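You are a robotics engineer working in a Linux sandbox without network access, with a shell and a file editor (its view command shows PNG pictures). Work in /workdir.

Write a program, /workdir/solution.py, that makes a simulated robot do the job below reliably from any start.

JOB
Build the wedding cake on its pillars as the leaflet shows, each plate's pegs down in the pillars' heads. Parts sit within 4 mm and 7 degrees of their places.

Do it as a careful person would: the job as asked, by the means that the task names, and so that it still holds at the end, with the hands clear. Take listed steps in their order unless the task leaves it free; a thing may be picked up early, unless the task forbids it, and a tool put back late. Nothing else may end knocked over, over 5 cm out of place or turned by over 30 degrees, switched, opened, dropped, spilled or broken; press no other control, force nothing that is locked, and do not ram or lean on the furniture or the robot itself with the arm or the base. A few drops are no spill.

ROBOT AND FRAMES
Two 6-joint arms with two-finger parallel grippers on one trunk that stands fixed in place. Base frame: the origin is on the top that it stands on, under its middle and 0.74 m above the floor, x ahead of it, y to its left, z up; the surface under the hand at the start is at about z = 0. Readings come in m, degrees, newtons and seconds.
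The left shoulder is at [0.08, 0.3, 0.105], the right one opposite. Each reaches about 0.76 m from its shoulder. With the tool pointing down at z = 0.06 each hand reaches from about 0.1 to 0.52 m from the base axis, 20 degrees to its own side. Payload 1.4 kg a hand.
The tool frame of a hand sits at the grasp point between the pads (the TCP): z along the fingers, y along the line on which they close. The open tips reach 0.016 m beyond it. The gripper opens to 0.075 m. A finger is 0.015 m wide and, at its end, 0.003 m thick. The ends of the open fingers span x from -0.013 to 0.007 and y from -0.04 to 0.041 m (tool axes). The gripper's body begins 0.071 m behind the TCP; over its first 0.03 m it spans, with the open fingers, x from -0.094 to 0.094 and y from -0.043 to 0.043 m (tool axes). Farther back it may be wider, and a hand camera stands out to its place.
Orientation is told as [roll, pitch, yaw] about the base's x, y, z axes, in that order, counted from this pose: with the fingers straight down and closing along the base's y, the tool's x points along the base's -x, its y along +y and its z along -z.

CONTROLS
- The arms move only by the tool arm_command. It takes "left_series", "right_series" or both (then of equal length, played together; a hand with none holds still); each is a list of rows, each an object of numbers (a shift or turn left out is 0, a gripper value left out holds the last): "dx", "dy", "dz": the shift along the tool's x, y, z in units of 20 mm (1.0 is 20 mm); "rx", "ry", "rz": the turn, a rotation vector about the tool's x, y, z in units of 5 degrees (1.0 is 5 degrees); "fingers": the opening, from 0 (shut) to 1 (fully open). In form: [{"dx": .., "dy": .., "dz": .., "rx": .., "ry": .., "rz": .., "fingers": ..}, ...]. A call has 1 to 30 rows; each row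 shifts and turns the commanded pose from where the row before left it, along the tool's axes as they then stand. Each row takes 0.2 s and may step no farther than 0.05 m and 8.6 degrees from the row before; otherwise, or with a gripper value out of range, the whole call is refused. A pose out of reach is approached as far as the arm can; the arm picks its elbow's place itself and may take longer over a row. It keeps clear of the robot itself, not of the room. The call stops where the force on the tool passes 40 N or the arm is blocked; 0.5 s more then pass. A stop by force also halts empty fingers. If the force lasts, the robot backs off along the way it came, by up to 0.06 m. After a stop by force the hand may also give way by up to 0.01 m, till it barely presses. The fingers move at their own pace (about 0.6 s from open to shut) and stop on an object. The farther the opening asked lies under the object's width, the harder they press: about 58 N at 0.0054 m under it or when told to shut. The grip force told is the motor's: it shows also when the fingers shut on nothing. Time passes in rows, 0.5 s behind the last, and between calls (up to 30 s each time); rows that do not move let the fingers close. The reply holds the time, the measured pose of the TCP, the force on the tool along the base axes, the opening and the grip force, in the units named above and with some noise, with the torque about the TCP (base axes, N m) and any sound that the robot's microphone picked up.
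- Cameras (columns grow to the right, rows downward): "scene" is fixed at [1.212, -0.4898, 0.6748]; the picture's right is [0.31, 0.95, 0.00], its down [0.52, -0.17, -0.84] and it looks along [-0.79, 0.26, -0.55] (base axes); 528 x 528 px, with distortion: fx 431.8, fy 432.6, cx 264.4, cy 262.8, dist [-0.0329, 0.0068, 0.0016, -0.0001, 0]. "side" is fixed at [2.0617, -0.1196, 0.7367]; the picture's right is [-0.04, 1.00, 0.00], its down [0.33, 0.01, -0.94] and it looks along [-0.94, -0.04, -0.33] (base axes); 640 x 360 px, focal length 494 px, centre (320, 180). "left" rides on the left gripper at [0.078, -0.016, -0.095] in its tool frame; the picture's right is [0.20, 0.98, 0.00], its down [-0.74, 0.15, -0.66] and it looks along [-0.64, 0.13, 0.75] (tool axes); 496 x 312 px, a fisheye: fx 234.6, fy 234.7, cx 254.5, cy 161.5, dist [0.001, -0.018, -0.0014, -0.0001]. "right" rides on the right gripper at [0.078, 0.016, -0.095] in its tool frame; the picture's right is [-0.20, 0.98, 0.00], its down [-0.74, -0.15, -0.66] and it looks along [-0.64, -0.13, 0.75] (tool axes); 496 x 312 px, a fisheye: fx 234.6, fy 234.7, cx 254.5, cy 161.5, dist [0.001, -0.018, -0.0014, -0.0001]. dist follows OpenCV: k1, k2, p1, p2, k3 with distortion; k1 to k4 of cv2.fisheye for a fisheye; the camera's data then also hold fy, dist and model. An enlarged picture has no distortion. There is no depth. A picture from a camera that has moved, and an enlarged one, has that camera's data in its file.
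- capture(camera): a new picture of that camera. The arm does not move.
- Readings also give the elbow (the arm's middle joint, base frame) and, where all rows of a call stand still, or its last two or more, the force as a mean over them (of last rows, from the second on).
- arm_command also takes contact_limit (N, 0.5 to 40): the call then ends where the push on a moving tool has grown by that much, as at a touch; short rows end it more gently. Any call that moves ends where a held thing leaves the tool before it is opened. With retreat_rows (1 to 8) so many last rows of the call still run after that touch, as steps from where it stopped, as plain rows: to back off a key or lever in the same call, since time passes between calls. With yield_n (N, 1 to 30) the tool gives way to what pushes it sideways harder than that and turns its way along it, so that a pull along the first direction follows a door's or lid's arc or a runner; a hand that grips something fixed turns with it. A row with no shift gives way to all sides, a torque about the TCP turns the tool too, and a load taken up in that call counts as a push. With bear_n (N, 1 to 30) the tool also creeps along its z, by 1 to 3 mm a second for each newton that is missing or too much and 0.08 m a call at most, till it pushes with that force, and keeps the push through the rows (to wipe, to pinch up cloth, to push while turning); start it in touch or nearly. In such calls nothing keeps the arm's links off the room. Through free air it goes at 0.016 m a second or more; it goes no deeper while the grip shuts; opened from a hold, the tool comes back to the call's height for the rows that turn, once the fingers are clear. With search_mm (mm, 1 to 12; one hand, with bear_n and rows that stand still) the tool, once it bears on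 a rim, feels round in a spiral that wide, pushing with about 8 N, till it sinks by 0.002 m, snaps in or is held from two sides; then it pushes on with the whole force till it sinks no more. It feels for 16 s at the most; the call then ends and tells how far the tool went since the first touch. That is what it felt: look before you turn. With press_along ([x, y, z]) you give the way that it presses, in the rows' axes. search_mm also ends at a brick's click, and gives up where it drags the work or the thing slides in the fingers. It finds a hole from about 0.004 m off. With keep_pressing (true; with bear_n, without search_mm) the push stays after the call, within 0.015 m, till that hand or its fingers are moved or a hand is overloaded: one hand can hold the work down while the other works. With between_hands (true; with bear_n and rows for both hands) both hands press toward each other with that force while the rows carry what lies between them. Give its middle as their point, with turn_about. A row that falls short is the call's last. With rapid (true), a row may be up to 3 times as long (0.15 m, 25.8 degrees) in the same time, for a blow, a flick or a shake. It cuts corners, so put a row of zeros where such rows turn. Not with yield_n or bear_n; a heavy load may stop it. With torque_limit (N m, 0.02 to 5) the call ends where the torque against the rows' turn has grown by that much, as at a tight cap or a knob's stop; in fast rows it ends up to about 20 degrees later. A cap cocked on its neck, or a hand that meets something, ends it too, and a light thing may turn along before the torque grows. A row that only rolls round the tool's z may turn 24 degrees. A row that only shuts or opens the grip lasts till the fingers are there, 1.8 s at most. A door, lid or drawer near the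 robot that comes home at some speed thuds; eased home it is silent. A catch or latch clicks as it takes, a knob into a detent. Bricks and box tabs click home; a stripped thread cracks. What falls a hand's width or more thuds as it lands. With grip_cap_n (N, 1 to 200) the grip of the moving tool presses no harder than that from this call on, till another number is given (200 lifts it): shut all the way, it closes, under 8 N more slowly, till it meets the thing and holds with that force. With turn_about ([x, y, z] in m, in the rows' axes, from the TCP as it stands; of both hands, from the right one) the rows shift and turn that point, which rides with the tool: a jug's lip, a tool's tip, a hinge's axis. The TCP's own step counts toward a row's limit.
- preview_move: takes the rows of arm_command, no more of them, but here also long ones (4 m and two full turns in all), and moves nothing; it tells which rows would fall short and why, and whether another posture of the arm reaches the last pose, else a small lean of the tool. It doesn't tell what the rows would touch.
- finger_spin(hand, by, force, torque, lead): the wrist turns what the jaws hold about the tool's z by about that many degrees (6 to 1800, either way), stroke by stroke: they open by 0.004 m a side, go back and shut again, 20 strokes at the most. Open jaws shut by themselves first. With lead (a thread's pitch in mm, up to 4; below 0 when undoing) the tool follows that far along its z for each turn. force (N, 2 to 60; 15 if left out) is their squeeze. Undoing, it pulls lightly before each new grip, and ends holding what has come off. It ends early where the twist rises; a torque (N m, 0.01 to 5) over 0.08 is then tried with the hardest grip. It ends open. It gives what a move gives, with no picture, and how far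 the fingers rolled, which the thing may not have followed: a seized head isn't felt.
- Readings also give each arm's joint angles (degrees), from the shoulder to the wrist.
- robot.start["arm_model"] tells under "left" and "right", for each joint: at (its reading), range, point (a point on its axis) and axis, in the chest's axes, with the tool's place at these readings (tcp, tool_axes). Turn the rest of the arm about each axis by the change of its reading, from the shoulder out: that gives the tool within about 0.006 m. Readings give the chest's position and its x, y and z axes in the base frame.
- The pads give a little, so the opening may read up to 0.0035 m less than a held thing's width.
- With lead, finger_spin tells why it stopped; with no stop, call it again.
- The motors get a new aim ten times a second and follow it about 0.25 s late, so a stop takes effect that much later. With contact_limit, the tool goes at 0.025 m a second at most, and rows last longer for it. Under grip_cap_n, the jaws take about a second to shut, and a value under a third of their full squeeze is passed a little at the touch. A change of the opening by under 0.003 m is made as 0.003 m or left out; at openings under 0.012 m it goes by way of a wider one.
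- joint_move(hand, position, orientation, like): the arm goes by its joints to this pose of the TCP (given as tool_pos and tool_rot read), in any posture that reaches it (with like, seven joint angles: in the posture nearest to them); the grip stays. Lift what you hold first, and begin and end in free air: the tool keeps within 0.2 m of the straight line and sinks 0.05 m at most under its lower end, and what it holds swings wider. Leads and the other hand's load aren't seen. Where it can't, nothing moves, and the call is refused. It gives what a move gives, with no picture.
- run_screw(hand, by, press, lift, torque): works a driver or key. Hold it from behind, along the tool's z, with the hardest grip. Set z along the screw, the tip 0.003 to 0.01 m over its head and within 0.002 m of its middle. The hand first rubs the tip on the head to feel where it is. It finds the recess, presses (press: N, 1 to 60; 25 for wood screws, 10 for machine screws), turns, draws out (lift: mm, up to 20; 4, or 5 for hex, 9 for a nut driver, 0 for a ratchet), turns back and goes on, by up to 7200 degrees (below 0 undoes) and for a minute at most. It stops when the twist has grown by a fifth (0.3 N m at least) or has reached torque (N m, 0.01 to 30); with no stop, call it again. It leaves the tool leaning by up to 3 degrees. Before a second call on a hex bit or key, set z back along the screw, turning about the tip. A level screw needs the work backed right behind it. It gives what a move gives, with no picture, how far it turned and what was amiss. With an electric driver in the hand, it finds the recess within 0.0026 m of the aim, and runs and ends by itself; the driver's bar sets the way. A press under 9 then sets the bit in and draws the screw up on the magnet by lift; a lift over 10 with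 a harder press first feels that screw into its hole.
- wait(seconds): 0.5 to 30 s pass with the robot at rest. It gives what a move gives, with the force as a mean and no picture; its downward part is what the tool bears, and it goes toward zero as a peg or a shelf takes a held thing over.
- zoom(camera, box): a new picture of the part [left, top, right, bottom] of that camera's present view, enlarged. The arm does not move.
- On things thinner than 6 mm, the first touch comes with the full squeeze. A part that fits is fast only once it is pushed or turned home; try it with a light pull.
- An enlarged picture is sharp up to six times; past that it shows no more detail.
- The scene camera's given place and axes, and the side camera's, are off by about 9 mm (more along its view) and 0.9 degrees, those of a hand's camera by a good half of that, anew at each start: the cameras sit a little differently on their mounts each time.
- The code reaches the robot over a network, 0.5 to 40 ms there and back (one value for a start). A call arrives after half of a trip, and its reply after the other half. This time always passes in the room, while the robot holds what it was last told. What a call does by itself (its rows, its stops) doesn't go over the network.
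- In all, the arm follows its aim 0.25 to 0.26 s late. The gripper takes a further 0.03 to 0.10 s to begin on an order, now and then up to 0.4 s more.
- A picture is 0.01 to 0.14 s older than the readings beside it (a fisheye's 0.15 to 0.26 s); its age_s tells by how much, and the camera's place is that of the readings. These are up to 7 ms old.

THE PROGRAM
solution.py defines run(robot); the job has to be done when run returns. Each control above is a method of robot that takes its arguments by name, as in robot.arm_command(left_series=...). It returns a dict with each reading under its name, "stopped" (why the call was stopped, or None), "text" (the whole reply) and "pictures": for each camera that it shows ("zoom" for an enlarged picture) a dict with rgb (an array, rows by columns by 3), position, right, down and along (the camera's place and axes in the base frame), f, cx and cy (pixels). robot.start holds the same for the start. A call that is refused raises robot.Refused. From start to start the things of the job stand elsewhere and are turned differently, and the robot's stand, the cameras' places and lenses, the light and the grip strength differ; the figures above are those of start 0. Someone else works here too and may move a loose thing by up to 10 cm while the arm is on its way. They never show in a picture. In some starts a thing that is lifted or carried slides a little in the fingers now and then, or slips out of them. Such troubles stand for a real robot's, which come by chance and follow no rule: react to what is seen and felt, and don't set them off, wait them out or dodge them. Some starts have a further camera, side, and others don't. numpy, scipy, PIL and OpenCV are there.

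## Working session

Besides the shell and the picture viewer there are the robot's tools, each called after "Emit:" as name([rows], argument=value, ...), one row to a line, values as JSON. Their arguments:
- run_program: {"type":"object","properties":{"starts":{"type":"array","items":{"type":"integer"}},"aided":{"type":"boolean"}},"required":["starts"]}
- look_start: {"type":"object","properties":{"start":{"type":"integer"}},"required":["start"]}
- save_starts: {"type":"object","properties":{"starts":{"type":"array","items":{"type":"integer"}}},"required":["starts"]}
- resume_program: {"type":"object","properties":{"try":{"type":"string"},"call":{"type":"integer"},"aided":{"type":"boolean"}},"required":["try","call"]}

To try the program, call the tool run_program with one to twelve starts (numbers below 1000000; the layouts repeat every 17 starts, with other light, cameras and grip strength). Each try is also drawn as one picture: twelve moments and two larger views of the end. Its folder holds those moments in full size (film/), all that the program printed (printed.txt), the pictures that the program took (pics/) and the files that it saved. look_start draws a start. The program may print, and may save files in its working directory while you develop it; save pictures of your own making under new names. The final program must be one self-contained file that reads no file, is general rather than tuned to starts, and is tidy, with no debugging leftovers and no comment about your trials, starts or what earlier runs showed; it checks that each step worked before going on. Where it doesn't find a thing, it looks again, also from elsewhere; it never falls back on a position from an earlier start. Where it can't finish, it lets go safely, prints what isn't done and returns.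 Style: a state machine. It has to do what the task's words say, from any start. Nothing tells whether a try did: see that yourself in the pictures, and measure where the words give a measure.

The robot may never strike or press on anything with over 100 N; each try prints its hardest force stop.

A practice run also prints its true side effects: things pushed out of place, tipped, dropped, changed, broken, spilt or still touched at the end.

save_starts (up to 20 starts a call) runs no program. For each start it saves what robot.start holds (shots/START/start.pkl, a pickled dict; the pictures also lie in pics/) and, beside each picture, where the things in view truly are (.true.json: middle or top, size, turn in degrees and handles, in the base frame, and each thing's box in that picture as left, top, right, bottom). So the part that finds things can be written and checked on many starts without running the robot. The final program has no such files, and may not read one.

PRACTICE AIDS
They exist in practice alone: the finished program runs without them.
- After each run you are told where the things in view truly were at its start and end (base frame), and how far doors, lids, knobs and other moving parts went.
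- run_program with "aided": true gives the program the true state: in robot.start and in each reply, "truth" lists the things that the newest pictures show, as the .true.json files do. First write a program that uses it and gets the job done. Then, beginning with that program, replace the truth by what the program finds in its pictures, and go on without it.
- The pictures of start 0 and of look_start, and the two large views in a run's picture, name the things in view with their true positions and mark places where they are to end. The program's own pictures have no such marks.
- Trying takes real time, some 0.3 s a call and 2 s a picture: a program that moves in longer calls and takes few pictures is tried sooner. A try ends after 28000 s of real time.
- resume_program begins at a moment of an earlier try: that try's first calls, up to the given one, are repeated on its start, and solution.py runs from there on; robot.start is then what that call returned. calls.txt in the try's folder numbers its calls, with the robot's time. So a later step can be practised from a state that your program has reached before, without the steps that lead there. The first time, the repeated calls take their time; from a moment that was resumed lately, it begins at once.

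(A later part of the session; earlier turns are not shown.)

```bash
cd /workdir && cat src/a_geom.py src/b_kin.py src/c_shapes.py src/c_things.py
```

```text
"""Builds the tiered wedding cake that the leaflet shows.

Things are located by matching the edges of their shapes in enlarged pictures, and the readings of
both arms are calibrated on the bottom tier. Small parts are set into their sockets under the hand's
camera. A tier is pinched by the rim of its plate and handed to the other arm, which can hold it
level over the pillars. Poses are 4x4 matrices; lengths are in metres and angles in radians.
"""
import enum
import itertools
from collections import namedtuple

import cv2
import numpy as np
from scipy.ndimage import gaussian_filter1d
from scipy.optimize import least_squares
from scipy.sparse.csgraph import dijkstra
from scipy.spatial import ConvexHull
from scipy.spatial.distance import cdist
from scipy.spatial.transform import Rotation

MM = 0.001
DEG = np.pi / 180
X, Y, Z = np.eye(3)


class Trouble(Exception):
    """A step did not go as planned and may be tried again."""


# ---------------------------------------------------------------- poses

def rot(vector):
    return Rotation.from_rotvec(np.reshape(vector, (-1, 3))).as_matrix().reshape(np.shape(vector) + (3,))


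def frame(position=(0, 0, 0), rotation=np.eye(3)):
    position, rotation = np.asarray(position, float), np.asarray(rotation, float)
    pose = np.zeros(np.broadcast_shapes(position.shape[:-1], rotation.shape[:-2]) + (4, 4))
    pose[..., :3, :3], pose[..., :3, 3], pose[..., 3, 3] = rotation, position, 1
    return pose


def turn(axis, angle):
    return frame(rotation=rot(np.multiply.outer(angle, axis)))


def twist(vector):
    return frame(vector[..., 3:], rot(vector[..., :3]))


def untwist(pose):
    return np.concatenate([Rotation.from_matrix(pose[..., :3, :3]).as_rotvec(), pose[..., :3, 3]], -1)


def inv(pose):
    return np.linalg.inv(pose)


def apply(pose, points):
    return points @ np.swapaxes(pose[..., :3, :3], -1, -2) + pose[..., None, :3, 3]


def origin(pose):
    return pose[..., :3, 3]


def yaw_of(pose):
    return np.arctan2(pose[..., 1, 0], pose[..., 0, 0])


def lean_of(pose):
    return np.arccos(np.clip(pose[2, 2], -1, 1))


def standing(position, yaw=0.0):
    return frame(position) @ turn(Z, yaw)


def pointing(azimuth, tilt, roll=0.0):
    """Tool orientation with the fingers `tilt` off straight down, towards `azimuth`."""
    return turn(Z, azimuth) @ turn(Y, np.pi - tilt) @ turn(Z, roll)


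def raised(pose, height):
    return frame(np.multiply.outer(height, Z)) @ pose


def heading_of(tool):
    return unit(tool[..., :3, 2] * [1, 1, 0])


def backed(tool, by):
    """The tool's pose drawn back level along the fingers' heading."""
    return frame(-np.asarray(by)[..., None] * heading_of(tool)) @ tool


def apart(pose, other):
    """The distance and the angle between two poses."""
    step = untwist(inv(pose) @ other)
    return norm(step[3:]), norm(step[:3])


def wrap(angle, period=2 * np.pi):
    return (angle + period / 2) % period - period / 2


def radial(angles):
    return np.stack([np.cos(angles), np.sin(angles), np.zeros_like(angles)], -1)


def norm(vectors):
    return np.sqrt((vectors * vectors).sum(-1))


def unit(vectors):
    return vectors / (norm(vectors)[..., None] + 1e-12)


def grid(*axes):
    """All combinations of the values, one array for each axis."""
    return np.array(list(itertools.product(*axes)), float).T


# ---------------------------------------------------------------- solids

class Solid(namedtuple("Solid", "pose half round")):
    """A box, or a cylinder along z, about the origin of its pose."""

    def moved(self, pose):
        return self._replace(pose=pose @ self.pose)

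    def grown(self, by):
        return self._replace(half=self.half + by)

    def local(self, points):
        return (points - origin(self.pose)) @ self.pose[:3, :3]

    def distance(self, points):
        local = self.local(points)
        beyond = np.abs(local) - self.half
        side = norm(local[..., :2]) - self.half[0] if self.round else outside(beyond[..., 0], beyond[..., 1])
        return outside(side, beyond[..., 2])

    def hides(self, points, eye):
        start = self.local(points)
        ray = self.local(eye) - start + 1e-9
        near, far = np.sort([(-self.half - start) / ray, (self.half - start) / ray], 0)
        if self.round:
            a, b = (ray[:, :2] ** 2).sum(1), (start[:, :2] * ray[:, :2]).sum(1)
            root = np.sqrt(np.maximum(b * b - a * ((start[:, :2] ** 2).sum(1) - self.half[0] ** 2), 0))
            near[:, 0], far[:, 0] = (-b - root) / a, (-b + root) / a
        return np.maximum(near.max(1), 0) < np.minimum(far.min(1), 1)

    def rims(self):
        """Points round both ends."""
        ring = radial(np.arange(16) * np.pi / 8)
        ring = ring if self.round else ring / np.abs(ring).max(1, keepdims=True)
        return apply(self.pose, np.r_[ring - Z, ring + Z] * self.half)


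def post(radius, low, high, at=0 * Z):
    return Solid(frame(at + (low + high) / 2 * Z), np.array([radius, radius, (high - low) / 2]), True)


def slab(corner, opposite):
    return Solid(frame(np.add(corner, opposite) / 2), np.abs(np.subtract(corner, opposite)) / 2, False)


def outside(a, b):
    return np.hypot(np.maximum(a, 0), np.maximum(b, 0)) + np.minimum(np.maximum(a, b), 0)


class Balls(namedtuple("Balls", "centres radii")):
    def distance(self, points):
        return (cdist(points.reshape(-1, 3), self.centres) - self.radii).min(1).reshape(points.shape[:-1])

    def hides(self, points, eye):
        ray = unit(points - eye)
        along = np.minimum(ray @ (self.centres - eye).T, norm(points - eye)[:, None])
        return (norm(eye + along[..., None] * ray[:, None] - self.centres) < self.radii).any(1)


def clearance(points, radii, solids):
    """The least gap between each set of spheres and the solids."""
    return np.min([(solid.distance(points) - radii).min(-1) for solid in solids], 0)


# ---------------------------------------------------------------- the arms' geometry

FINGER = np.array([  # along the tool's z: the far edge in x and the thickness; the near edge is straight
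    [16, -6, 3], [8, -12, 4.5], [-2, -20, 6], [-12, -28, 8], [-21, -35, 12], [-30, -42, 16], [-45, -60, 22],
    [-58, -95, 24], [-71, -95, 24]]) * MM
FINGER_EDGE = 7 * MM
FULL_OPENING = 75 * MM
RAIL = slab(np.array([-95, -43, -92]) * MM, np.array([7, 43, -71]) * MM)


def finger_points(opening):
    return np.array([[x, side * (opening / 2 + y), z] for side in (-1, 1) for z, far, thick in FINGER
                     for x in np.linspace(far, FINGER_EDGE, 2 + int(-far / 0.03)) for y in (0, thick)])


def finger_solids(opening):
    return [slab([far, side * opening / 2, front], [FINGER_EDGE, side * (opening / 2 + thick), back])
            for side in (-1, 1) for front, (back, far, thick) in zip(FINGER[:, 0], FINGER[1:])]


class Kinematics:
    """Closed-form kinematics of an arm: a turret, three pitch joints, wrist yaw and roll."""

    ELBOW_BACK = -55 * DEG      # the wall is behind the robot

    def __init__(self, model, chest):
        joints = [0, 1, 3, 4, 5, 6]
        point, axis = np.array(model["point"])[joints] + chest, np.array(model["axis"])[joints]
        self.handed = np.sign(axis[0, 2])
        signs = np.r_[self.handed, np.ones(5)]
        at = np.radians(model["at"])[joints] * signs
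        self.limits = np.sort(np.radians(model["range"])[joints] * signs[:, None], 1)
        self.limits[1, 0] = self.ELBOW_BACK
        self.foot = point[0] * [1, 1, 0]
        self.turret = post(62 * MM, 0, 190 * MM, self.foot)
        wrist = point[5] + axis[5] * ((point[4] - point[5]) @ axis[5])
        chain = np.array([point[1], point[2], point[3], wrist]) - self.foot
        plane = np.c_[chain @ radial(at[0]), chain[:, 2]]
        links = np.diff(plane, axis=0)
        self.shoulder, self.lengths = plane[0], norm(links)
        self.bends = np.arctan2(*links.T) - np.cumsum(at[1:4])
        self.hand = np.array(model["tool_axes"]) @ (np.array(model["tcp"]) + chest - wrist)
        rail = [[x, y, z, 0] for x in np.linspace(-95, 7, 6) for y in (-43, 0, 43) for z in (-71, -92)]
        motor = [[-44, 0, z, 31] for z in (-105, -130, -155, -180)] + [[-85, 0, -102, 18]]
        camera = [[86, 18, -106, 22]] + [[x, x / 6, -122, 7] for x in (0, 20, 40, 60)]
        self.hand_spheres = np.array(rail + motor + camera) * [1, self.handed, 1, 1] * MM

    def joints(self, q):
        """Shoulder, elbow, forearm's end and wrist centre, and the frame that the hand rolls in."""
        q = np.asarray(q)
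        pitch = np.cumsum(q[..., 1:4], -1)
        links = self.lengths[:, None] * np.stack([np.sin(pitch + self.bends), np.cos(pitch + self.bends)], -1)
        plane = self.shoulder + np.concatenate([0 * links[..., :1, :], np.cumsum(links, -2)], -2)
        points = self.foot + plane[..., :1] * radial(q[..., :1]) + plane[..., 1:] * Z
        wrist = standing(points[..., 3, :], q[..., 0]) @ turn(Y, pitch[..., 2]) @ turn(X, q[..., 4] - np.pi / 2)
        return points, wrist

    def forward(self, q):
        return self.joints(q)[1] @ turn(Z, np.asarray(q)[..., 5]) @ frame(self.hand)

    def inverse(self, pose):
        """Joint angles for the poses; NaN where the arm is too short."""
        wrist = origin(pose @ frame(-self.hand)) - self.foot
        turret = np.arctan2(wrist[..., 1], wrist[..., 0])
        m = turn(Z, -turret) @ pose
        pitch = np.arctan2(m[..., 0, 2], m[..., 2, 2]) % (2 * np.pi)
        upper, fore, last = self.lengths
        out = norm(wrist[..., :2]) - self.shoulder[0] - last * np.sin(pitch + self.bends[2])
        up = wrist[..., 2] - self.shoulder[1] - last * np.cos(pitch + self.bends[2])
        with np.errstate(invalid="ignore"):
            fold = np.arccos((out ** 2 + up ** 2 - upper ** 2 - fore ** 2) / (2 * upper * fore))
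        lift = np.arctan2(out, up) - np.arctan2(fore * np.sin(fold), upper + fore * np.cos(fold))
        q2 = lift - self.bends[0]
        q3 = lift + fold - self.bends[1] - q2
        return np.stack([turret, q2, q3, wrap(pitch - q2 - q3), np.arccos(np.clip(m[..., 1, 2], -1, 1)),
                         np.arctan2(m[..., 1, 0], m[..., 1, 1])], -1)

    def slack(self, q):
        """The angle left to the nearest joint limit; below zero where the pose is out of reach."""
        return np.nan_to_num(np.minimum(q - self.limits[:, 0], self.limits[:, 1] - q).min(-1), nan=-1)

    def gravity(self, q):
        """Torques of the arm's own weight at its joints (N m), from rough masses."""
        points, wrist = self.joints(q)
        masses = [(1, 1.4, points[..., :2, :].mean(-2)), (2, 1.0, points[..., 1:3, :].mean(-2)),
                  (3, 0.8, points[..., 3, :]), (5, 0.9, points[..., 3, :] + 0.06 * wrist[..., :3, 2])]
        pivots = [self.foot] + [points[..., k, :] for k in (0, 1, 2, 3, 3)]
        axes = [Z] + [radial(q[..., 0] + np.pi / 2)] * 3 + [wrist[..., :3, 0], wrist[..., :3, 2]]
        return np.stack([sum((axes[j] * np.cross(at - pivots[j], -9.81 * mass * Z)).sum(-1)
                             for last, mass, at in masses if j <= last) for j in range(6)], -1)

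    def spheres(self, q):
        """Centres and radii for the links and for the hand without its fingers."""
        points, wrist = self.joints(q)
        shares = np.linspace(0.8, 1, 2)[:, None], np.linspace(0.2, 1, 6)[:, None]
        links = [points[..., None, k, :] * (1 - share) + points[..., None, k + 1, :] * share
                 for k, share in enumerate(shares)]
        motor = apply(wrist, np.array([[-0.065, 0, 0], [-0.065, 0, -0.035]]))
        hand = apply(self.forward(q), self.hand_spheres[:, :3])
        return np.concatenate([*links, motor, hand], -2), np.r_[[0.04] * 10, self.hand_spheres[:, 3]]


# ---------------------------------------------------------------- edges of shapes

ANY = np.zeros(3)                    # the colour change across an edge, going outwards
LIGHTER = np.ones(3) / 3
WARMER = np.array([1.0, 0.0, -1.0])
REDDER = np.array([1.0, -1.0, 0.0])
BLUER = np.array([0.0, 0.0, 1.0])

Edges = namedtuple("Edges", "points tangents normals colours")


class Sketch:
    """Collects samples of the edges that a shape shows to an eye, in the shape's own frame."""

    def __init__(self, eye):
        self.eye, self.rows = eye, [np.zeros((0, 4, 3))]

    def add(self, points, tangents, normals, colour, keep=True):
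        row = np.stack(np.broadcast_arrays(points, tangents, normals, colour), 1)
        self.rows.append(row[np.broadcast_to(keep, len(row))])

    def facing(self, points, normals):
        return (unit(self.eye - points) * normals).sum(-1)

    def line(self, start, end, normal, count, colour=ANY):
        share = (np.arange(count)[:, None] + 0.5) / count
        self.add(start + share * (end - start), unit(end - start), normal, colour)

    def circle(self, centre, radius, count, colour, on_wall=False):
        """A colour border on a level face, or one that runs round an upright wall."""
        out = radial(np.arange(count) * 2 * np.pi / count)
        points = centre + radius * out
        face, across = (out, Z) if on_wall else (Z, out)
        self.add(points, np.cross(Z, out), across, colour, self.facing(points, face) > 0.12)

    def rim(self, centre, radius, fillet, side, count, colour=ANY):
        """The silhouette of a cylinder's rounded upper (side 1) or lower (side -1) rim."""
        out = radial(np.arange(count) * 2 * np.pi / count)
        core = centre + (radius - fillet) * out - side * fillet * Z
        ahead, up = ((self.eye - core) * out).sum(1), side * (self.eye - core)[:, 2]
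        slope = np.arctan2(up, ahead) - np.sign(up) * np.arccos(np.minimum(fillet / np.hypot(ahead, up), 1))
        normals = out * np.cos(slope)[:, None] + side * Z * np.sin(slope)[:, None]
        self.add(core + fillet * normals, np.cross(Z, out), normals, colour, (slope >= 0) & (slope <= np.pi / 2))

    def flanks(self, foot, height, radius, count, colour=ANY, foot_radius=None):
        """The two silhouette lines of an upright cylinder, or of a cone with another radius at its foot."""
        away, foot_radius = self.eye - foot, radius if foot_radius is None else foot_radius
        share = (foot_radius + (radius - foot_radius) * away[2] / height) / norm(away[:2])
        if abs(share) < 0.9:
            for side in (-1, 1):
                out = radial(np.arctan2(away[1], away[0]) + side * np.arccos(share))
                self.line(foot + foot_radius * out, foot + radius * out + height * Z, out, count, colour)

    def wire(self, path, radius, colour=ANY, keep=True):
        """Both silhouettes of a round wire."""
        points, tangents = (path[1:] + path[:-1]) / 2, unit(np.diff(path, axis=0))
        across = np.cross(tangents, unit(self.eye - points))
        for normals in (unit(across), -unit(across)):
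            self.add(points + radius * normals, tangents, normals, colour, keep & (norm(across) > 0.4))

    def dome(self, centre, radius, count):
        """The silhouette of a ball's lower half."""
        sight = unit(centre - self.eye)
        side = unit(np.cross(Z, sight))
        normals = radial((np.arange(count) + 0.5) * np.pi / count)[:, :2] @ [side, np.cross(side, sight)]
        self.add(centre + radius * normals, np.cross(sight, normals), normals, ANY)

    def box(self, solid, spacing, colour):
        """The silhouette of a box."""
        axes, middle = solid.pose[:3, :3].T * solid.half[:, None], origin(solid.pose)
        for i, a, b in itertools.product(range(3), (-1, 1), (-1, 1)):
            along, one, other = axes[i], a * axes[i - 1], b * axes[i - 2]
            at = middle + one + other
            if self.facing(at, one) * self.facing(at, other) < 0:
                self.line(at - along, at + along, unit(one) + unit(other), int(2 * norm(along) / spacing), colour)

    def edges(self, solids=()):
        rows = np.concatenate(self.rows)
        for solid in solids:
            rows = rows[~solid.hides(rows[:, 0], self.eye)]
        return Edges(*rows.swapaxes(0, 1))


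def joined(*edges):
    return Edges(*map(np.concatenate, zip(*edges)))


def finger_edges(opening):
    """The outline of the fingers' ends as the hand's camera sees it, in the tool's frame."""
    def shape(eye):
        sketch = Sketch(eye)
        for side in (-1, 1):
            strokes = [((7, 3.2, 14), (7, 6.7, -6), Y, 16), ((7, 8.7, -14), (7, 17.5, -35), Y, 16),
                       ((6.9, 1, 16), (6.9, 2, 16), Z, 3)]
            if opening / 2 - side * eye[1] > 8 * MM:
                strokes += [((4, 0.15, 16), (-4, 0.15, 16), -Y, 6), ((-7.4, 0.15, 13), (-25.5, 0.15, -10), -Y, 16)]
            for start, end, normal, count in strokes:
                ends = (np.array([start, end]) * MM + opening / 2 * Y) * [1, side, 1]
                sketch.line(*ends, normal * [1, side, 1], count, LIGHTER)
        return sketch.edges()
    return shape


# ---------------------------------------------------------------- the kinds of things

SOCKET_BORE, SOCKET_RING = 5.6 * MM, 8.7 * MM
PEG_LENGTH = 22 * MM
THIRDS = radial(np.radians([90, 210, 330]))

Hold = namedtuple("Hold", "height depth width force")      # depth: how far before the TCP the thing's axis is


class Tier:
    """A cake on its plate. The origin is below the middle, on the level that the tier stands on."""

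    symmetry, depth = 120 * DEG, 11 * MM

    def __init__(self, name, radius, height, ribbon, plate, under, deck, sockets, pegs):
        self.name, self.radius, self.height, self.ribbon = name, radius, height, ribbon
        self.plate, self.under, self.deck, self.sockets, self.pegs = plate, under, deck, sockets, pegs
        self.body = [post(radius, deck, height), post(plate, under, deck)]
        self.feet = [post(5 * MM, 0, under, peg) for peg in pegs]
        self.middle, self.reach = height / 2 * Z, plate + 15 * MM
        self.hold = Hold((under + deck) / 2, radius + 20 * MM, deck - under, 200)

    def outline(self, eye):
        """The edges that look the same however the tier is turned."""
        sketch = Sketch(eye)
        count = int(1500 * self.radius) + 40
        sketch.circle(self.ribbon * Z, self.radius + 0.3 * MM, count, WARMER, on_wall=True)
        sketch.rim(self.height * Z, self.radius, 5 * MM, 1, count)
        sketch.flanks((self.ribbon + 2 * MM) * Z, self.height - self.ribbon - 7 * MM, self.radius, 8)
        sketch.rim(self.deck * Z, self.plate, 1 * MM, 1, count)
        sketch.rim(self.under * Z, self.plate, 1 * MM, -1, count)
        return sketch.edges([post(self.radius - 2 * MM, self.deck, self.height - 2 * MM),
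                             post(self.radius + 4 * MM, self.deck, self.deck + 5 * MM)])

    def peg_edges(self, eye):
        sketch = Sketch(eye)
        for peg in self.pegs:
            sketch.flanks(peg + 4 * MM * Z, self.under - 4.5 * MM, 4.35 * MM, 4)
            sketch.dome(peg + 4 * MM * Z, 4.35 * MM, 8)
        return sketch.edges([self.body[1]])

    def edges(self, eye):
        """The outline, and what tells how the tier is turned: its sockets, its garland and its pegs."""
        sketch = Sketch(eye)
        for socket in self.sockets:
            sketch.circle(socket, SOCKET_BORE, 20, LIGHTER)
            sketch.circle(socket, SOCKET_RING, 20, BLUER)
        angles = np.arange(61) * 6 * DEG
        heights = self.height - 8.2 * MM - 13.1 * MM * np.abs(np.sin(3 * angles))
        garland = (self.radius + 0.6 * MM) * radial(angles) + np.outer(heights, Z)
        sketch.wire(garland, 1.15 * MM, BLUER, sketch.facing(garland[1:], radial(angles[1:] - 3 * DEG)) > 0.3)
        return joined(self.outline(eye), sketch.edges(), self.peg_edges(eye))


class Part:
    """A small part on a peg. The origin is where it rests on a socket's rim."""

    symmetry, depth = None, PEG_LENGTH
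    feet = [post(5.2 * MM, -PEG_LENGTH, 0)]

    def __init__(self, name, height, body, core, hold):
        self.name, self.height, self.body, self.core, self.hold = name, height, body, core, hold
        self.middle, self.reach = (height - PEG_LENGTH) / 2 * Z, height / 2 + 22 * MM

    def edges(self, eye):
        sketch = Sketch(eye)
        sketch.flanks(-16 * MM * Z, 15 * MM, 5.05 * MM, 10)
        sketch.flanks(-21.5 * MM * Z, 5.5 * MM, 5.05 * MM, 5, foot_radius=2.1 * MM)
        self.draw(sketch)
        return sketch.edges(self.core)


class Pillar(Part):
    def __init__(self, name, height):
        core = [post(8.5 * MM, 0, height - 4 * MM), post(11 * MM, 0.5 * MM, 4 * MM),
                post(11 * MM, height - 8 * MM, height - 4.5 * MM)]
        body = [post(9.5 * MM, 0, height), post(12 * MM, 0, 5 * MM), post(12 * MM, height - 7 * MM, height)]
        super().__init__(name, height, body, core, Hold(height - 8 * MM, 0, 24 * MM, 20))

    def draw(self, sketch):
        top = self.height
        sketch.flanks(9 * MM * Z, top - 21 * MM, 8.9 * MM, 16, foot_radius=9.35 * MM)
        for height, radius, colour in ((2.3 * MM, 12.15 * MM, WARMER), (4.7 * MM, 11.45 * MM, -WARMER),
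                                       (top - 6.2 * MM, 12.15 * MM, WARMER), (top - 4.2 * MM, 11.95 * MM, -WARMER)):
            sketch.circle(height * Z, radius, 32, colour, on_wall=True)
        sketch.circle(top * Z, 12 * MM, 40, ANY)
        sketch.circle(top * Z, 8.1 * MM, 24, ANY)
        sketch.rim(0 * Z, 11.85 * MM, 0.3 * MM, -1, 40)


class Posy(Part):
    def __init__(self):
        super().__init__("rose posy", 39 * MM, [post(11 * MM, 0, 18 * MM), post(22 * MM, 18 * MM, 39 * MM)],
                         [post(10 * MM, 0.5 * MM, 12 * MM), post(19 * MM, 19 * MM, 30 * MM)],
                         Hold(31 * MM, 0, 44 * MM, 10))

    def draw(self, sketch):
        sketch.flanks(1 * MM * Z, 9 * MM, 11 * MM, 8)
        sketch.rim(0 * Z, 11 * MM, 0.4 * MM, -1, 48)


class Heart(Part):
    symmetry = 180 * DEG

    def __init__(self):
        wire = slab(np.array([-25, -2.5, 24]) * MM, np.array([25, 2.5, 55]) * MM)
        super().__init__("heart topper", 55 * MM, [post(11 * MM, 0, 12 * MM), wire],
                         [post(10 * MM, 0.5 * MM, 11 * MM)], Hold(13 * MM, 9 * MM, 22 * MM, 20))

    def draw(self, sketch):
        sketch.flanks(1 * MM * Z, 9 * MM, 11 * MM, 8)
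        sketch.rim(0 * Z, 11 * MM, 0.3 * MM, -1, 48)
        sketch.rim(12 * MM * Z, 11 * MM, 1.5 * MM, 1, 48)
        t = np.linspace(0.35, np.pi - 0.55, 19)
        height = 34.8 + 1.39 * (13 * np.cos(t) - 5 * np.cos(2 * t) - 2 * np.cos(3 * t) - np.cos(4 * t))
        for side in (-1, 1):
            sketch.wire(np.c_[side * 22.6 * np.sin(t) ** 3, 0 * t, height] * MM, 2.4 * MM)


class Block:
    """A wooden block with holes that the parts stand in."""

    symmetry, height, feet = 360 * DEG, 31 * MM, []

    def __init__(self, name, length, width, parts):
        self.name = name
        self.parts = [(kind, np.array([x * MM, y * MM, self.height])) for kind, x, y in parts]
        self.body = [slab([-length / 2, -width / 2, 0], [length / 2, width / 2, self.height])]
        self.middle, self.reach = 35 * MM * Z, np.hypot(length, width) / 2 + 15 * MM

    def edges(self, eye):
        sketch = Sketch(eye)
        sketch.box(self.body[0], 3 * MM, -WARMER)
        return sketch.edges()

    outline = edges


class Leaflet:
    """A board that leans back from its lower edge."""

    name, symmetry, feet = "leaflet", 360 * DEG, []
    middle, reach = np.array([0, -0.02, 0.133]), 0.28
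    body = [slab([-0.21, 0, -0.002], [0.21, 0.301, 0]).moved(frame([0, -0.0965, 0.003]) @ turn(X, 60 * DEG))]

    def edges(self, eye):
        sketch = Sketch(eye)
        if sketch.facing(self.middle, self.body[0].pose[:3, 2]) > 0.4:
            sketch.box(self.body[0], 8 * MM, -LIGHTER)
        return sketch.edges()

    outline = edges


BOTTOM = Tier("bottom tier", 100 * MM, 72 * MM, 28.4 * MM, 122 * MM, 0.0, 10 * MM,
              np.r_[55 * THIRDS + 72 * Z, [72 * Z]] * MM, np.zeros((0, 3)))
MIDDLE = Tier("middle tier", 68 * MM, 67 * MM, 33.4 * MM, 86 * MM, 11 * MM, 17 * MM,
              (34 * THIRDS + 67 * Z) * MM, 55 * MM * THIRDS)
TOP = Tier("top tier", 40 * MM, 62 * MM, 33.6 * MM, 58 * MM, 11 * MM, 17 * MM,
           np.array([62 * MM * Z]), 34 * MM * THIRDS)
TALL, SHORT, POSY, HEART = Pillar("tall pillar", 56 * MM), Pillar("short pillar", 40 * MM), Posy(), Heart()
PILLAR_BLOCK = Block("pillar block", 160 * MM, 100 * MM,
                     [(kind, x, y) for kind, y in ((TALL, 30), (SHORT, -30)) for x in (-60, 0, 60)])
TRIMMINGS_BLOCK = Block("trimmings block", 140 * MM, 50 * MM, [(POSY, -45, 0), (HEART, 45, 0)])
LEAFLET = Leaflet()
```

```bash
cd /workdir && cat src/d_vision.py src/e_arm.py src/f_eyes.py
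```

```text
# ---------------------------------------------------------------- finding shapes in pictures

class View:
    """An enlarged picture, its camera's pose, and the solids that may stand before a thing in it."""

    def __init__(self, picture, pose):
        self.image = picture["rgb"].astype(np.float32)
        self.focal = picture["f"]
        self.centre = np.array([picture["cx"], picture["cy"]]) - 0.5
        self.pose = pose
        self.arms, self.solids = [], []

    def local(self, points):
        return (points - origin(self.pose)) @ self.pose[:3, :3]

    def project(self, points):
        local = self.local(points)
        return self.centre + self.focal * local[..., :2] / np.maximum(local[..., 2:], 1 * MM)

    def pixel_size(self, point):
        return norm(self.local(point)) / self.focal

    def inside(self, pixels):
        return ((pixels > 3) & (pixels < np.array(self.image.shape[1::-1]) - 4)).all(-1)

    def trace(self, edges, pose):
        """Where the edge samples fall in the picture, and their unit normals there."""
        pixels, along, across = (self.project(apply(pose, edges.points + 1e-4 * step))
                                 for step in (0, edges.tangents, edges.normals))
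        normals = unit((along - pixels)[..., ::-1] * [1, -1])
        return pixels, normals * np.sign((normals * (across - pixels)).sum(-1, keepdims=True))

    def visible(self, shape, pose):
        """The shape's edge samples that lie in the picture with nothing in front of them."""
        edges = shape(origin(inv(pose) @ self.pose))
        points = apply(pose, edges.points)
        keep = self.inside(self.project(points)) & (self.local(points)[:, 2] > 20 * MM)
        for solid in self.solids:
            keep &= ~solid.hides(points, origin(self.pose))
        return Edges(*(part[keep] for part in edges))

    def slopes(self, sigma):
        smooth = cv2.GaussianBlur(self.image, (0, 0), sigma)
        return [cv2.Sobel(smooth, -1, *order) * (sigma / 8) for order in ((1, 0), (0, 1))]

    def nearest_edges(self, pixels, normals, colours, reach):
        """Searches along each normal; gives the offset of the best edge and its contrast."""
        steps = np.arange(-reach - 3, reach + 3.01, 0.5)
        lines = pixels[:, None] + steps[:, None] * normals[:, None]
        aside = (normals[:, ::-1] * [1, -1])[:, None]
        profile = sum(cv2.remap(self.image, (lines + k * aside).astype(np.float32), None, cv2.INTER_LINEAR,
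                                borderMode=cv2.BORDER_REPLICATE) for k in (-1, 0, 1)) / 3
        slope = contrast(2 * gaussian_filter1d(profile, 1.6, axis=1, order=1), colours[:, None])[:, 5:-5]
        left, mid, right, steps = slope[:, :-2], slope[:, 1:-1], slope[:, 2:], steps[6:-6]
        merit = np.where((mid >= left) & (mid > right), mid * np.exp(-0.8 * (steps / reach) ** 2), -1)
        best = np.arange(len(merit)), merit.argmax(1)
        bend = np.minimum(left[best] - 2 * mid[best] + right[best], -1e-6)
        return steps[best[1]] + np.clip(0.25 * (left[best] - right[best]) / bend, -0.5, 0.5), merit[best]


def contrast(gradient, colours):
    return np.where(colours.any(-1), (gradient * colours).sum(-1), norm(gradient) / 1.7)


def sweep(view, slopes, edges, pose, shifts):
    """Scores the edges at the pose and at each of these shifts of it."""
    if len(edges.points) < 10:
        return np.full(len(shifts), -1.0)
    edges = Edges(*(part[::len(part) // 150 + 1] for part in edges))
    normals = view.trace(edges, pose)[1].astype(np.float32)
    pixels = view.project(apply(pose, edges.points) + shifts[:, None]).astype(np.float32)
    gx, gy = (cv2.remap(slope, pixels, None, cv2.INTER_LINEAR) for slope in slopes)
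    nx, ny = normals[:, :1], normals[:, 1:]
    value = contrast(gx * nx + gy * ny, edges.colours.astype(np.float32)) - norm(gx * ny - gy * nx) / 1.7
    return np.tanh(value / 6).mean(1)


def search(view, edges_at, poses, shifts, step, count=1):
    """The best of the poses, each tried with each shift; those given lie well apart."""
    slopes = view.slopes(max(0.7 * step / view.pixel_size(origin(poses).mean(0)), 0.8))
    scores = np.concatenate([sweep(view, slopes, edges_at(pose), pose, shifts) for pose in poses])
    places = (origin(poses)[:, None] + shifts).reshape(-1, 3)
    best = []
    for _ in range(count):
        i = scores.argmax()
        best.append(frame(places[i], poses[i // len(shifts), :3, :3]))
        scores[norm(places - places[i]) < 3 * step] = -1
    return best


def lattice(span, step, *directions):
    """Shifts of up to `span` along the directions."""
    return grid(*[np.arange(-span, span + step / 2, step)] * len(directions)).T @ np.array(directions)


Fit = namedtuple("Fit", "pose information support count")


def fit(views, shape, pose, spread, reaches=(16, 10, 6, 4, 3, 2)):
    """Draws the shape onto the edges in the views. `spread` tells how far each of the six freedoms of
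    its frame may stray; `support` is the share of its edges in view that were found."""
    prior, stiffness = pose, np.diag(np.asarray(spread, float) ** -2)
    for reach in reaches:
        slopes, offsets, count = [np.zeros((0, 6))], [np.zeros(0)], 0
        for view in views:
            edges = view.visible(shape, pose)
            points = edges.points
            count += len(points)
            if len(points):
                pixels, normals = view.trace(edges, pose)
                offset, strength = view.nearest_edges(pixels, normals, edges.colours, reach)
                local = view.local(apply(pose, points))
                push = np.c_[normals, -(normals * local[:, :2]).sum(1) / local[:, 2]] * view.focal / local[:, 2:]
                push = push @ (inv(pose) @ view.pose)[:3, :3].T
                slopes.append(np.c_[np.cross(points, push), push][strength > 2])
                offsets.append(offset[strength > 2])
        slope, offset, step = np.concatenate(slopes), np.concatenate(offsets), np.zeros(6)
        strayed = untwist(inv(prior) @ pose)
        for scale in np.geomspace(reach / 2, reach / 5, 5):
            weight = 1 / (1 + ((offset - slope @ step) / scale) ** 2) / (reach / 2) ** 2
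            information = slope.T @ (weight[:, None] * slope)
            step = np.linalg.solve(information + stiffness, slope.T @ (weight * offset) - stiffness @ strayed)
        pose = pose @ twist(step)
    return Fit(pose, information, (np.abs(offset - slope @ step) < 0.8).sum() / max(count, 1), count)


def best_fit(view, shape, starts, spread):
    """Fits from one start after another until the match is good."""
    fits = []
    for start in starts:
        fits.append(fit([view], shape, start, spread))
        if fits[-1].support < 0.65:
            fits.append(fit([view], shape, fits[-1].pose, spread, (28, 20, 14, 10, 6, 4, 3, 2)))
        if fits[-1].support > 0.65:
            break
    return max(fits, key=lambda found: found.support)


# ---------------------------------------------------------------- calibration

Sighting = namedtuple("Sighting", "joints camera seen target of_fingers weight")


def weight_of(found, floor):
    """Turns a fit's misfit into standard deviations; `floor` is the least error of its position."""
    covariance = inv(found.information + np.eye(6)) + np.diag([0.1 * DEG] * 3 + [floor] * 3) ** 2
    return np.linalg.cholesky(inv(covariance)).T


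class Calibration:
    """The errors of an arm's readings: of its camera's mount, its foot, and its joints' zeros and sag."""

    MOUNT, FOOT, OFFSET, SAG = (slice(6 * i, 6 * i + 6) for i in range(4))
    SPREAD = np.r_[[0.008] * 3, [0.004] * 3, [0.015] * 6, [0.04] * 6, 1e-6, 0.001, 0.001, 0.005, 0.007, 1e-6]

    def __init__(self, kinematics):
        self.kinematics = kinematics
        self.errors = np.zeros(24)
        self.sightings = []

    @property
    def base(self):
        return frame(self.kinematics.foot) @ twist(self.errors[self.FOOT]) @ frame(-self.kinematics.foot)

    def bend(self, q):
        return self.errors[self.OFFSET] + self.errors[self.SAG] * self.kinematics.gravity(q)

    def tool(self, q):
        """The true poses of the tool at these joint readings."""
        return self.base @ self.kinematics.forward(q + self.bend(q))

    def joints(self, pose):
        """The joint readings at which the tool truly has these poses; NaN where it is out of reach."""
        q = self.kinematics.inverse(inv(self.base) @ pose)
        known = np.nan_to_num(q)
        return q - self.bend(known - self.bend(known))

    def spheres(self, q):
        centres, radii = self.kinematics.spheres(q + self.bend(q))
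        return apply(self.base, centres), radii

    def camera(self, stated, q):
        return self.tool(q) @ inv(self.kinematics.forward(q)) @ stated @ twist(self.errors[self.MOUNT])

    def add(self, view, found, target=None):
        """Notes how a thing with a known pose, or else the hand's own fingers, appeared in a view."""
        fingers = target is None
        self.sightings.append(Sighting(view.joints, view.stated, inv(view.pose) @ found.pose,
                                       np.eye(4) if fingers else target, fingers,
                                       weight_of(found, 0.1 * MM if fingers else 0.5 * MM)))
        noted = Sighting(*map(np.array, zip(*self.sightings)))

        def misfits(errors):
            self.errors = errors
            targets = np.where(noted.of_fingers[:, None, None], self.tool(noted.joints), noted.target)
            misses = untwist(inv(self.camera(noted.camera, noted.joints) @ noted.seen) @ targets)
            return np.r_[(noted.weight @ misses[..., None]).ravel(), errors / self.SPREAD]

        self.errors = least_squares(misfits, self.errors, loss="soft_l1", f_scale=2, ftol=1e-4, x_scale=self.SPREAD).x


# ---------------------------------------------------------------- moving an arm

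class Link:
    """Calls the robot and keeps its latest readings."""

    def __init__(self, robot):
        self.robot, self.reply = robot, robot.start

    def call(self, control, **arguments):
        try:
            self.reply = {**self.reply, **getattr(self.robot, control)(**arguments)}
        except self.robot.Refused as refusal:
            raise Trouble(f"{control} was refused: {refusal}") from None
        return self.reply


class Arm:
    """Moves one arm. The poses given to it are true ones; it keeps track of the commanded pose."""

    def __init__(self, link, side):
        start = link.robot.start
        self.link, self.side = link, side
        self.kinematics = Kinematics(start["arm_model"][side], np.array(start["chest position"]))
        self.calibration = Calibration(self.kinematics)
        self.command, self.wide = self.reading, FULL_OPENING
        self.mount = inv(self.reading) @ stated_pose(start["pictures"][side])

    @property
    def reading(self):
        angles = Rotation.from_euler("xyz", self.link.reply[self.side + "_tool_rot"], degrees=True)
        return frame(self.link.reply[self.side + "_tool_pos"], angles.as_matrix()) @ turn(Y, np.pi)

    @property
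    def joints(self):
        return self.kinematics.inverse(self.reading)

    @property
    def pose(self):
        return self.calibration.tool(self.joints)

    @property
    def opening(self):
        return self.link.reply[self.side + "_grip_width"]

    def holds(self, width):
        return max(width - 6 * MM, 2.5 * MM) < self.opening < width + 4 * MM

    def hand_solids(self):
        pose = self.pose
        return [solid.moved(pose) for solid in finger_solids(self.opening) + [RAIL]]

    def solids(self):
        return self.hand_solids() + [Balls(*self.calibration.spheres(self.joints)), self.kinematics.turret]

    def slack(self, poses):
        return self.kinematics.slack(self.calibration.joints(poses))

    def reading_for(self, pose):
        if self.slack(pose) < -3 * DEG:
            raise Trouble(f"a pose is out of the {self.side} arm's reach")
        return self.kinematics.forward(self.calibration.joints(pose))

    def play(self, commands, opening=None, **options):
        """Runs through commanded poses, one row each."""
        for first in range(0, len(commands), 30):
            rows = []
            for pose in commands[first:first + 30]:
                step = untwist(inv(self.command) @ pose)
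                values = np.r_[step[:3] / (5 * DEG), step[3:] / (20 * MM)]
                rows.append(dict(zip(("rx", "ry", "rz", "dx", "dy", "dz"), map(float, values))))
                self.command = pose
            if opening is not None:
                rows[0]["fingers"] = float(min(opening / FULL_OPENING, 1))
                self.wide = opening or self.wide
            reply = self.link.call("arm_command", **{self.side + "_series": rows}, **options)
            if reply["stopped"] or "out of reach" in reply["text"]:
                self.command = self.reading
                raise Trouble(f"the {self.side} arm stopped: {reply['stopped'] or 'out of reach'}")

    def rest(self, rows=1, opening=None, **options):
        self.play([self.command] * rows, opening, **options)

    def line(self, command, pace, **options):
        """Goes straight to a commanded pose, by at most `pace` metres a row."""
        step = untwist(inv(self.command) @ command)
        count = rows_for(step[None], pace)
        self.play([self.command @ twist(step * (i + 1) / count) for i in range(count)], **options)

    def swing(self, stops, pace, **options):
        """Goes through sets of joint angles, with all joints turning evenly between them."""
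        commands = []
        for start, end in zip([self.kinematics.inverse(self.command), *stops], stops):
            path = self.kinematics.forward(np.linspace(start, end, 41))
            count = rows_for(untwist(inv(path[:-1]) @ path[1:]), pace)
            commands += list(self.kinematics.forward(np.linspace(start, end, count + 1)[1:]))
        self.play(commands, **options)

    def shift(self, pose, pace=10 * MM, **options):
        """Goes straight to a pose, keeping the command's lead over the joints' friction."""
        self.line(self.command @ inv(self.reading) @ self.reading_for(pose), pace, **options)

    def settle(self, pose, tries=4, tolerance=0.6 * MM):
        """Trims the command until the tool rests at the pose."""
        wanted = self.reading_for(pose)
        for _ in range(tries):
            miss = untwist(inv(self.reading) @ wanted)
            if norm(miss[3:]) < tolerance and norm(miss[:3]) < 0.7 * DEG:
                break
            self.line(self.command @ twist(miss * np.repeat([0.7, 0.9], 3)), 10 * MM)

    def approach(self, poses):
        """Goes through the poses, trimming at each, and comes to rest at the last."""
        for pose in poses:
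            self.shift(pose, 8 * MM)
            self.settle(pose, tries=1)
        self.settle(poses[-1], tries=2)

    def lower(self, poses):
        """Lets a load down through the poses, and stops before it would be pressed on anything."""
        for pose in poses:
            self.shift(pose, 5 * MM)
            if origin(self.pose)[2] - origin(pose)[2] > 4.5 * MM:
                raise Trouble("the peg does not go in")
            self.settle(pose, tries=1)

    def slide(self, pose):
        """Sets the fingertip lightly on the table just below it and slides it along to the pose."""
        self.shift(raised(self.pose, -6 * MM), 3 * MM)
        for _ in range(4):
            miss = (origin(pose) - origin(self.pose)) * [1, 1, 0]
            if norm(miss) > 1 * MM:
                self.shift(frame(miss) @ self.pose, 4 * MM)

    def relax(self):
        """Stops bearing a load that rests on something."""
        self.line(self.reading, 3 * MM)


def rows_for(steps, pace):
    most = max(norm(steps[:, 3:]).max() / pace, norm(steps[:, :3]).max() / min(5 * pace, 7 * DEG))
    return int(len(steps) * most) + 1


# ---------------------------------------------------------------- taking pictures

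def stated_pose(picture):
    axes = Rotation.from_matrix(np.array([picture["right"], picture["down"], picture["along"]]).T)
    return frame(picture["position"], axes.as_matrix())


class Eyes:
    """Takes enlarged pictures with a hand's camera or, where no arm is given, with the scene camera."""

    def __init__(self, link, arms):
        self.link, self.arms = link, arms
        self.lenses = link.robot.start["pictures"]
        self.scene = stated_pose(self.lenses["scene"])

    def pose(self, arm):
        return arm.calibration.camera(arm.reading @ arm.mount, arm.joints) if arm else self.scene

    def box(self, lens, middle, radius):
        """The part of a camera's whole picture that shows a ball, given in the camera's frame."""
        sideways = np.linalg.svd(middle[None])[2][1:]
        rays = middle + radius * radial(np.arange(12) * np.pi / 6)[:, :2] @ sideways
        angles = np.arctan2(norm(rays[:, :2]), rays[:, 2])
        spans = angles if lens.get("model") == "fisheye" else np.tan(np.minimum(angles, 1.4))
        pixels = [lens["cx"], lens["cy"]] + lens["f"] * unit(rays[:, :2]) * spans[:, None]
        size = np.array(lens["rgb"].shape[1::-1])
        low = np.clip(pixels.min(0), 0, size - 24)
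        return [int(v) for v in (*low, *np.clip(pixels.max(0), low + 24, size))]

    def look(self, arm, centre, radius):
        camera = arm.side if arm else "scene"
        box = self.box(self.lenses[camera], origin(inv(self.pose(arm)) @ frame(centre)), radius)
        picture = self.link.call("zoom", camera=camera, box=box)["pictures"]["zoom"]
        stated = stated_pose(picture)
        if arm:
            view = View(picture, arm.calibration.camera(stated, arm.joints))
            view.stated, view.joints = stated, arm.joints
        else:
            view = View(picture, self.scene @ inv(stated_pose(self.lenses["scene"])) @ stated)
        for other in self.arms:
            view.arms += [solid.grown(0.7 * MM) for solid in other.hand_solids()] if other is arm else other.solids()
        view.solids = view.arms
        return view
```

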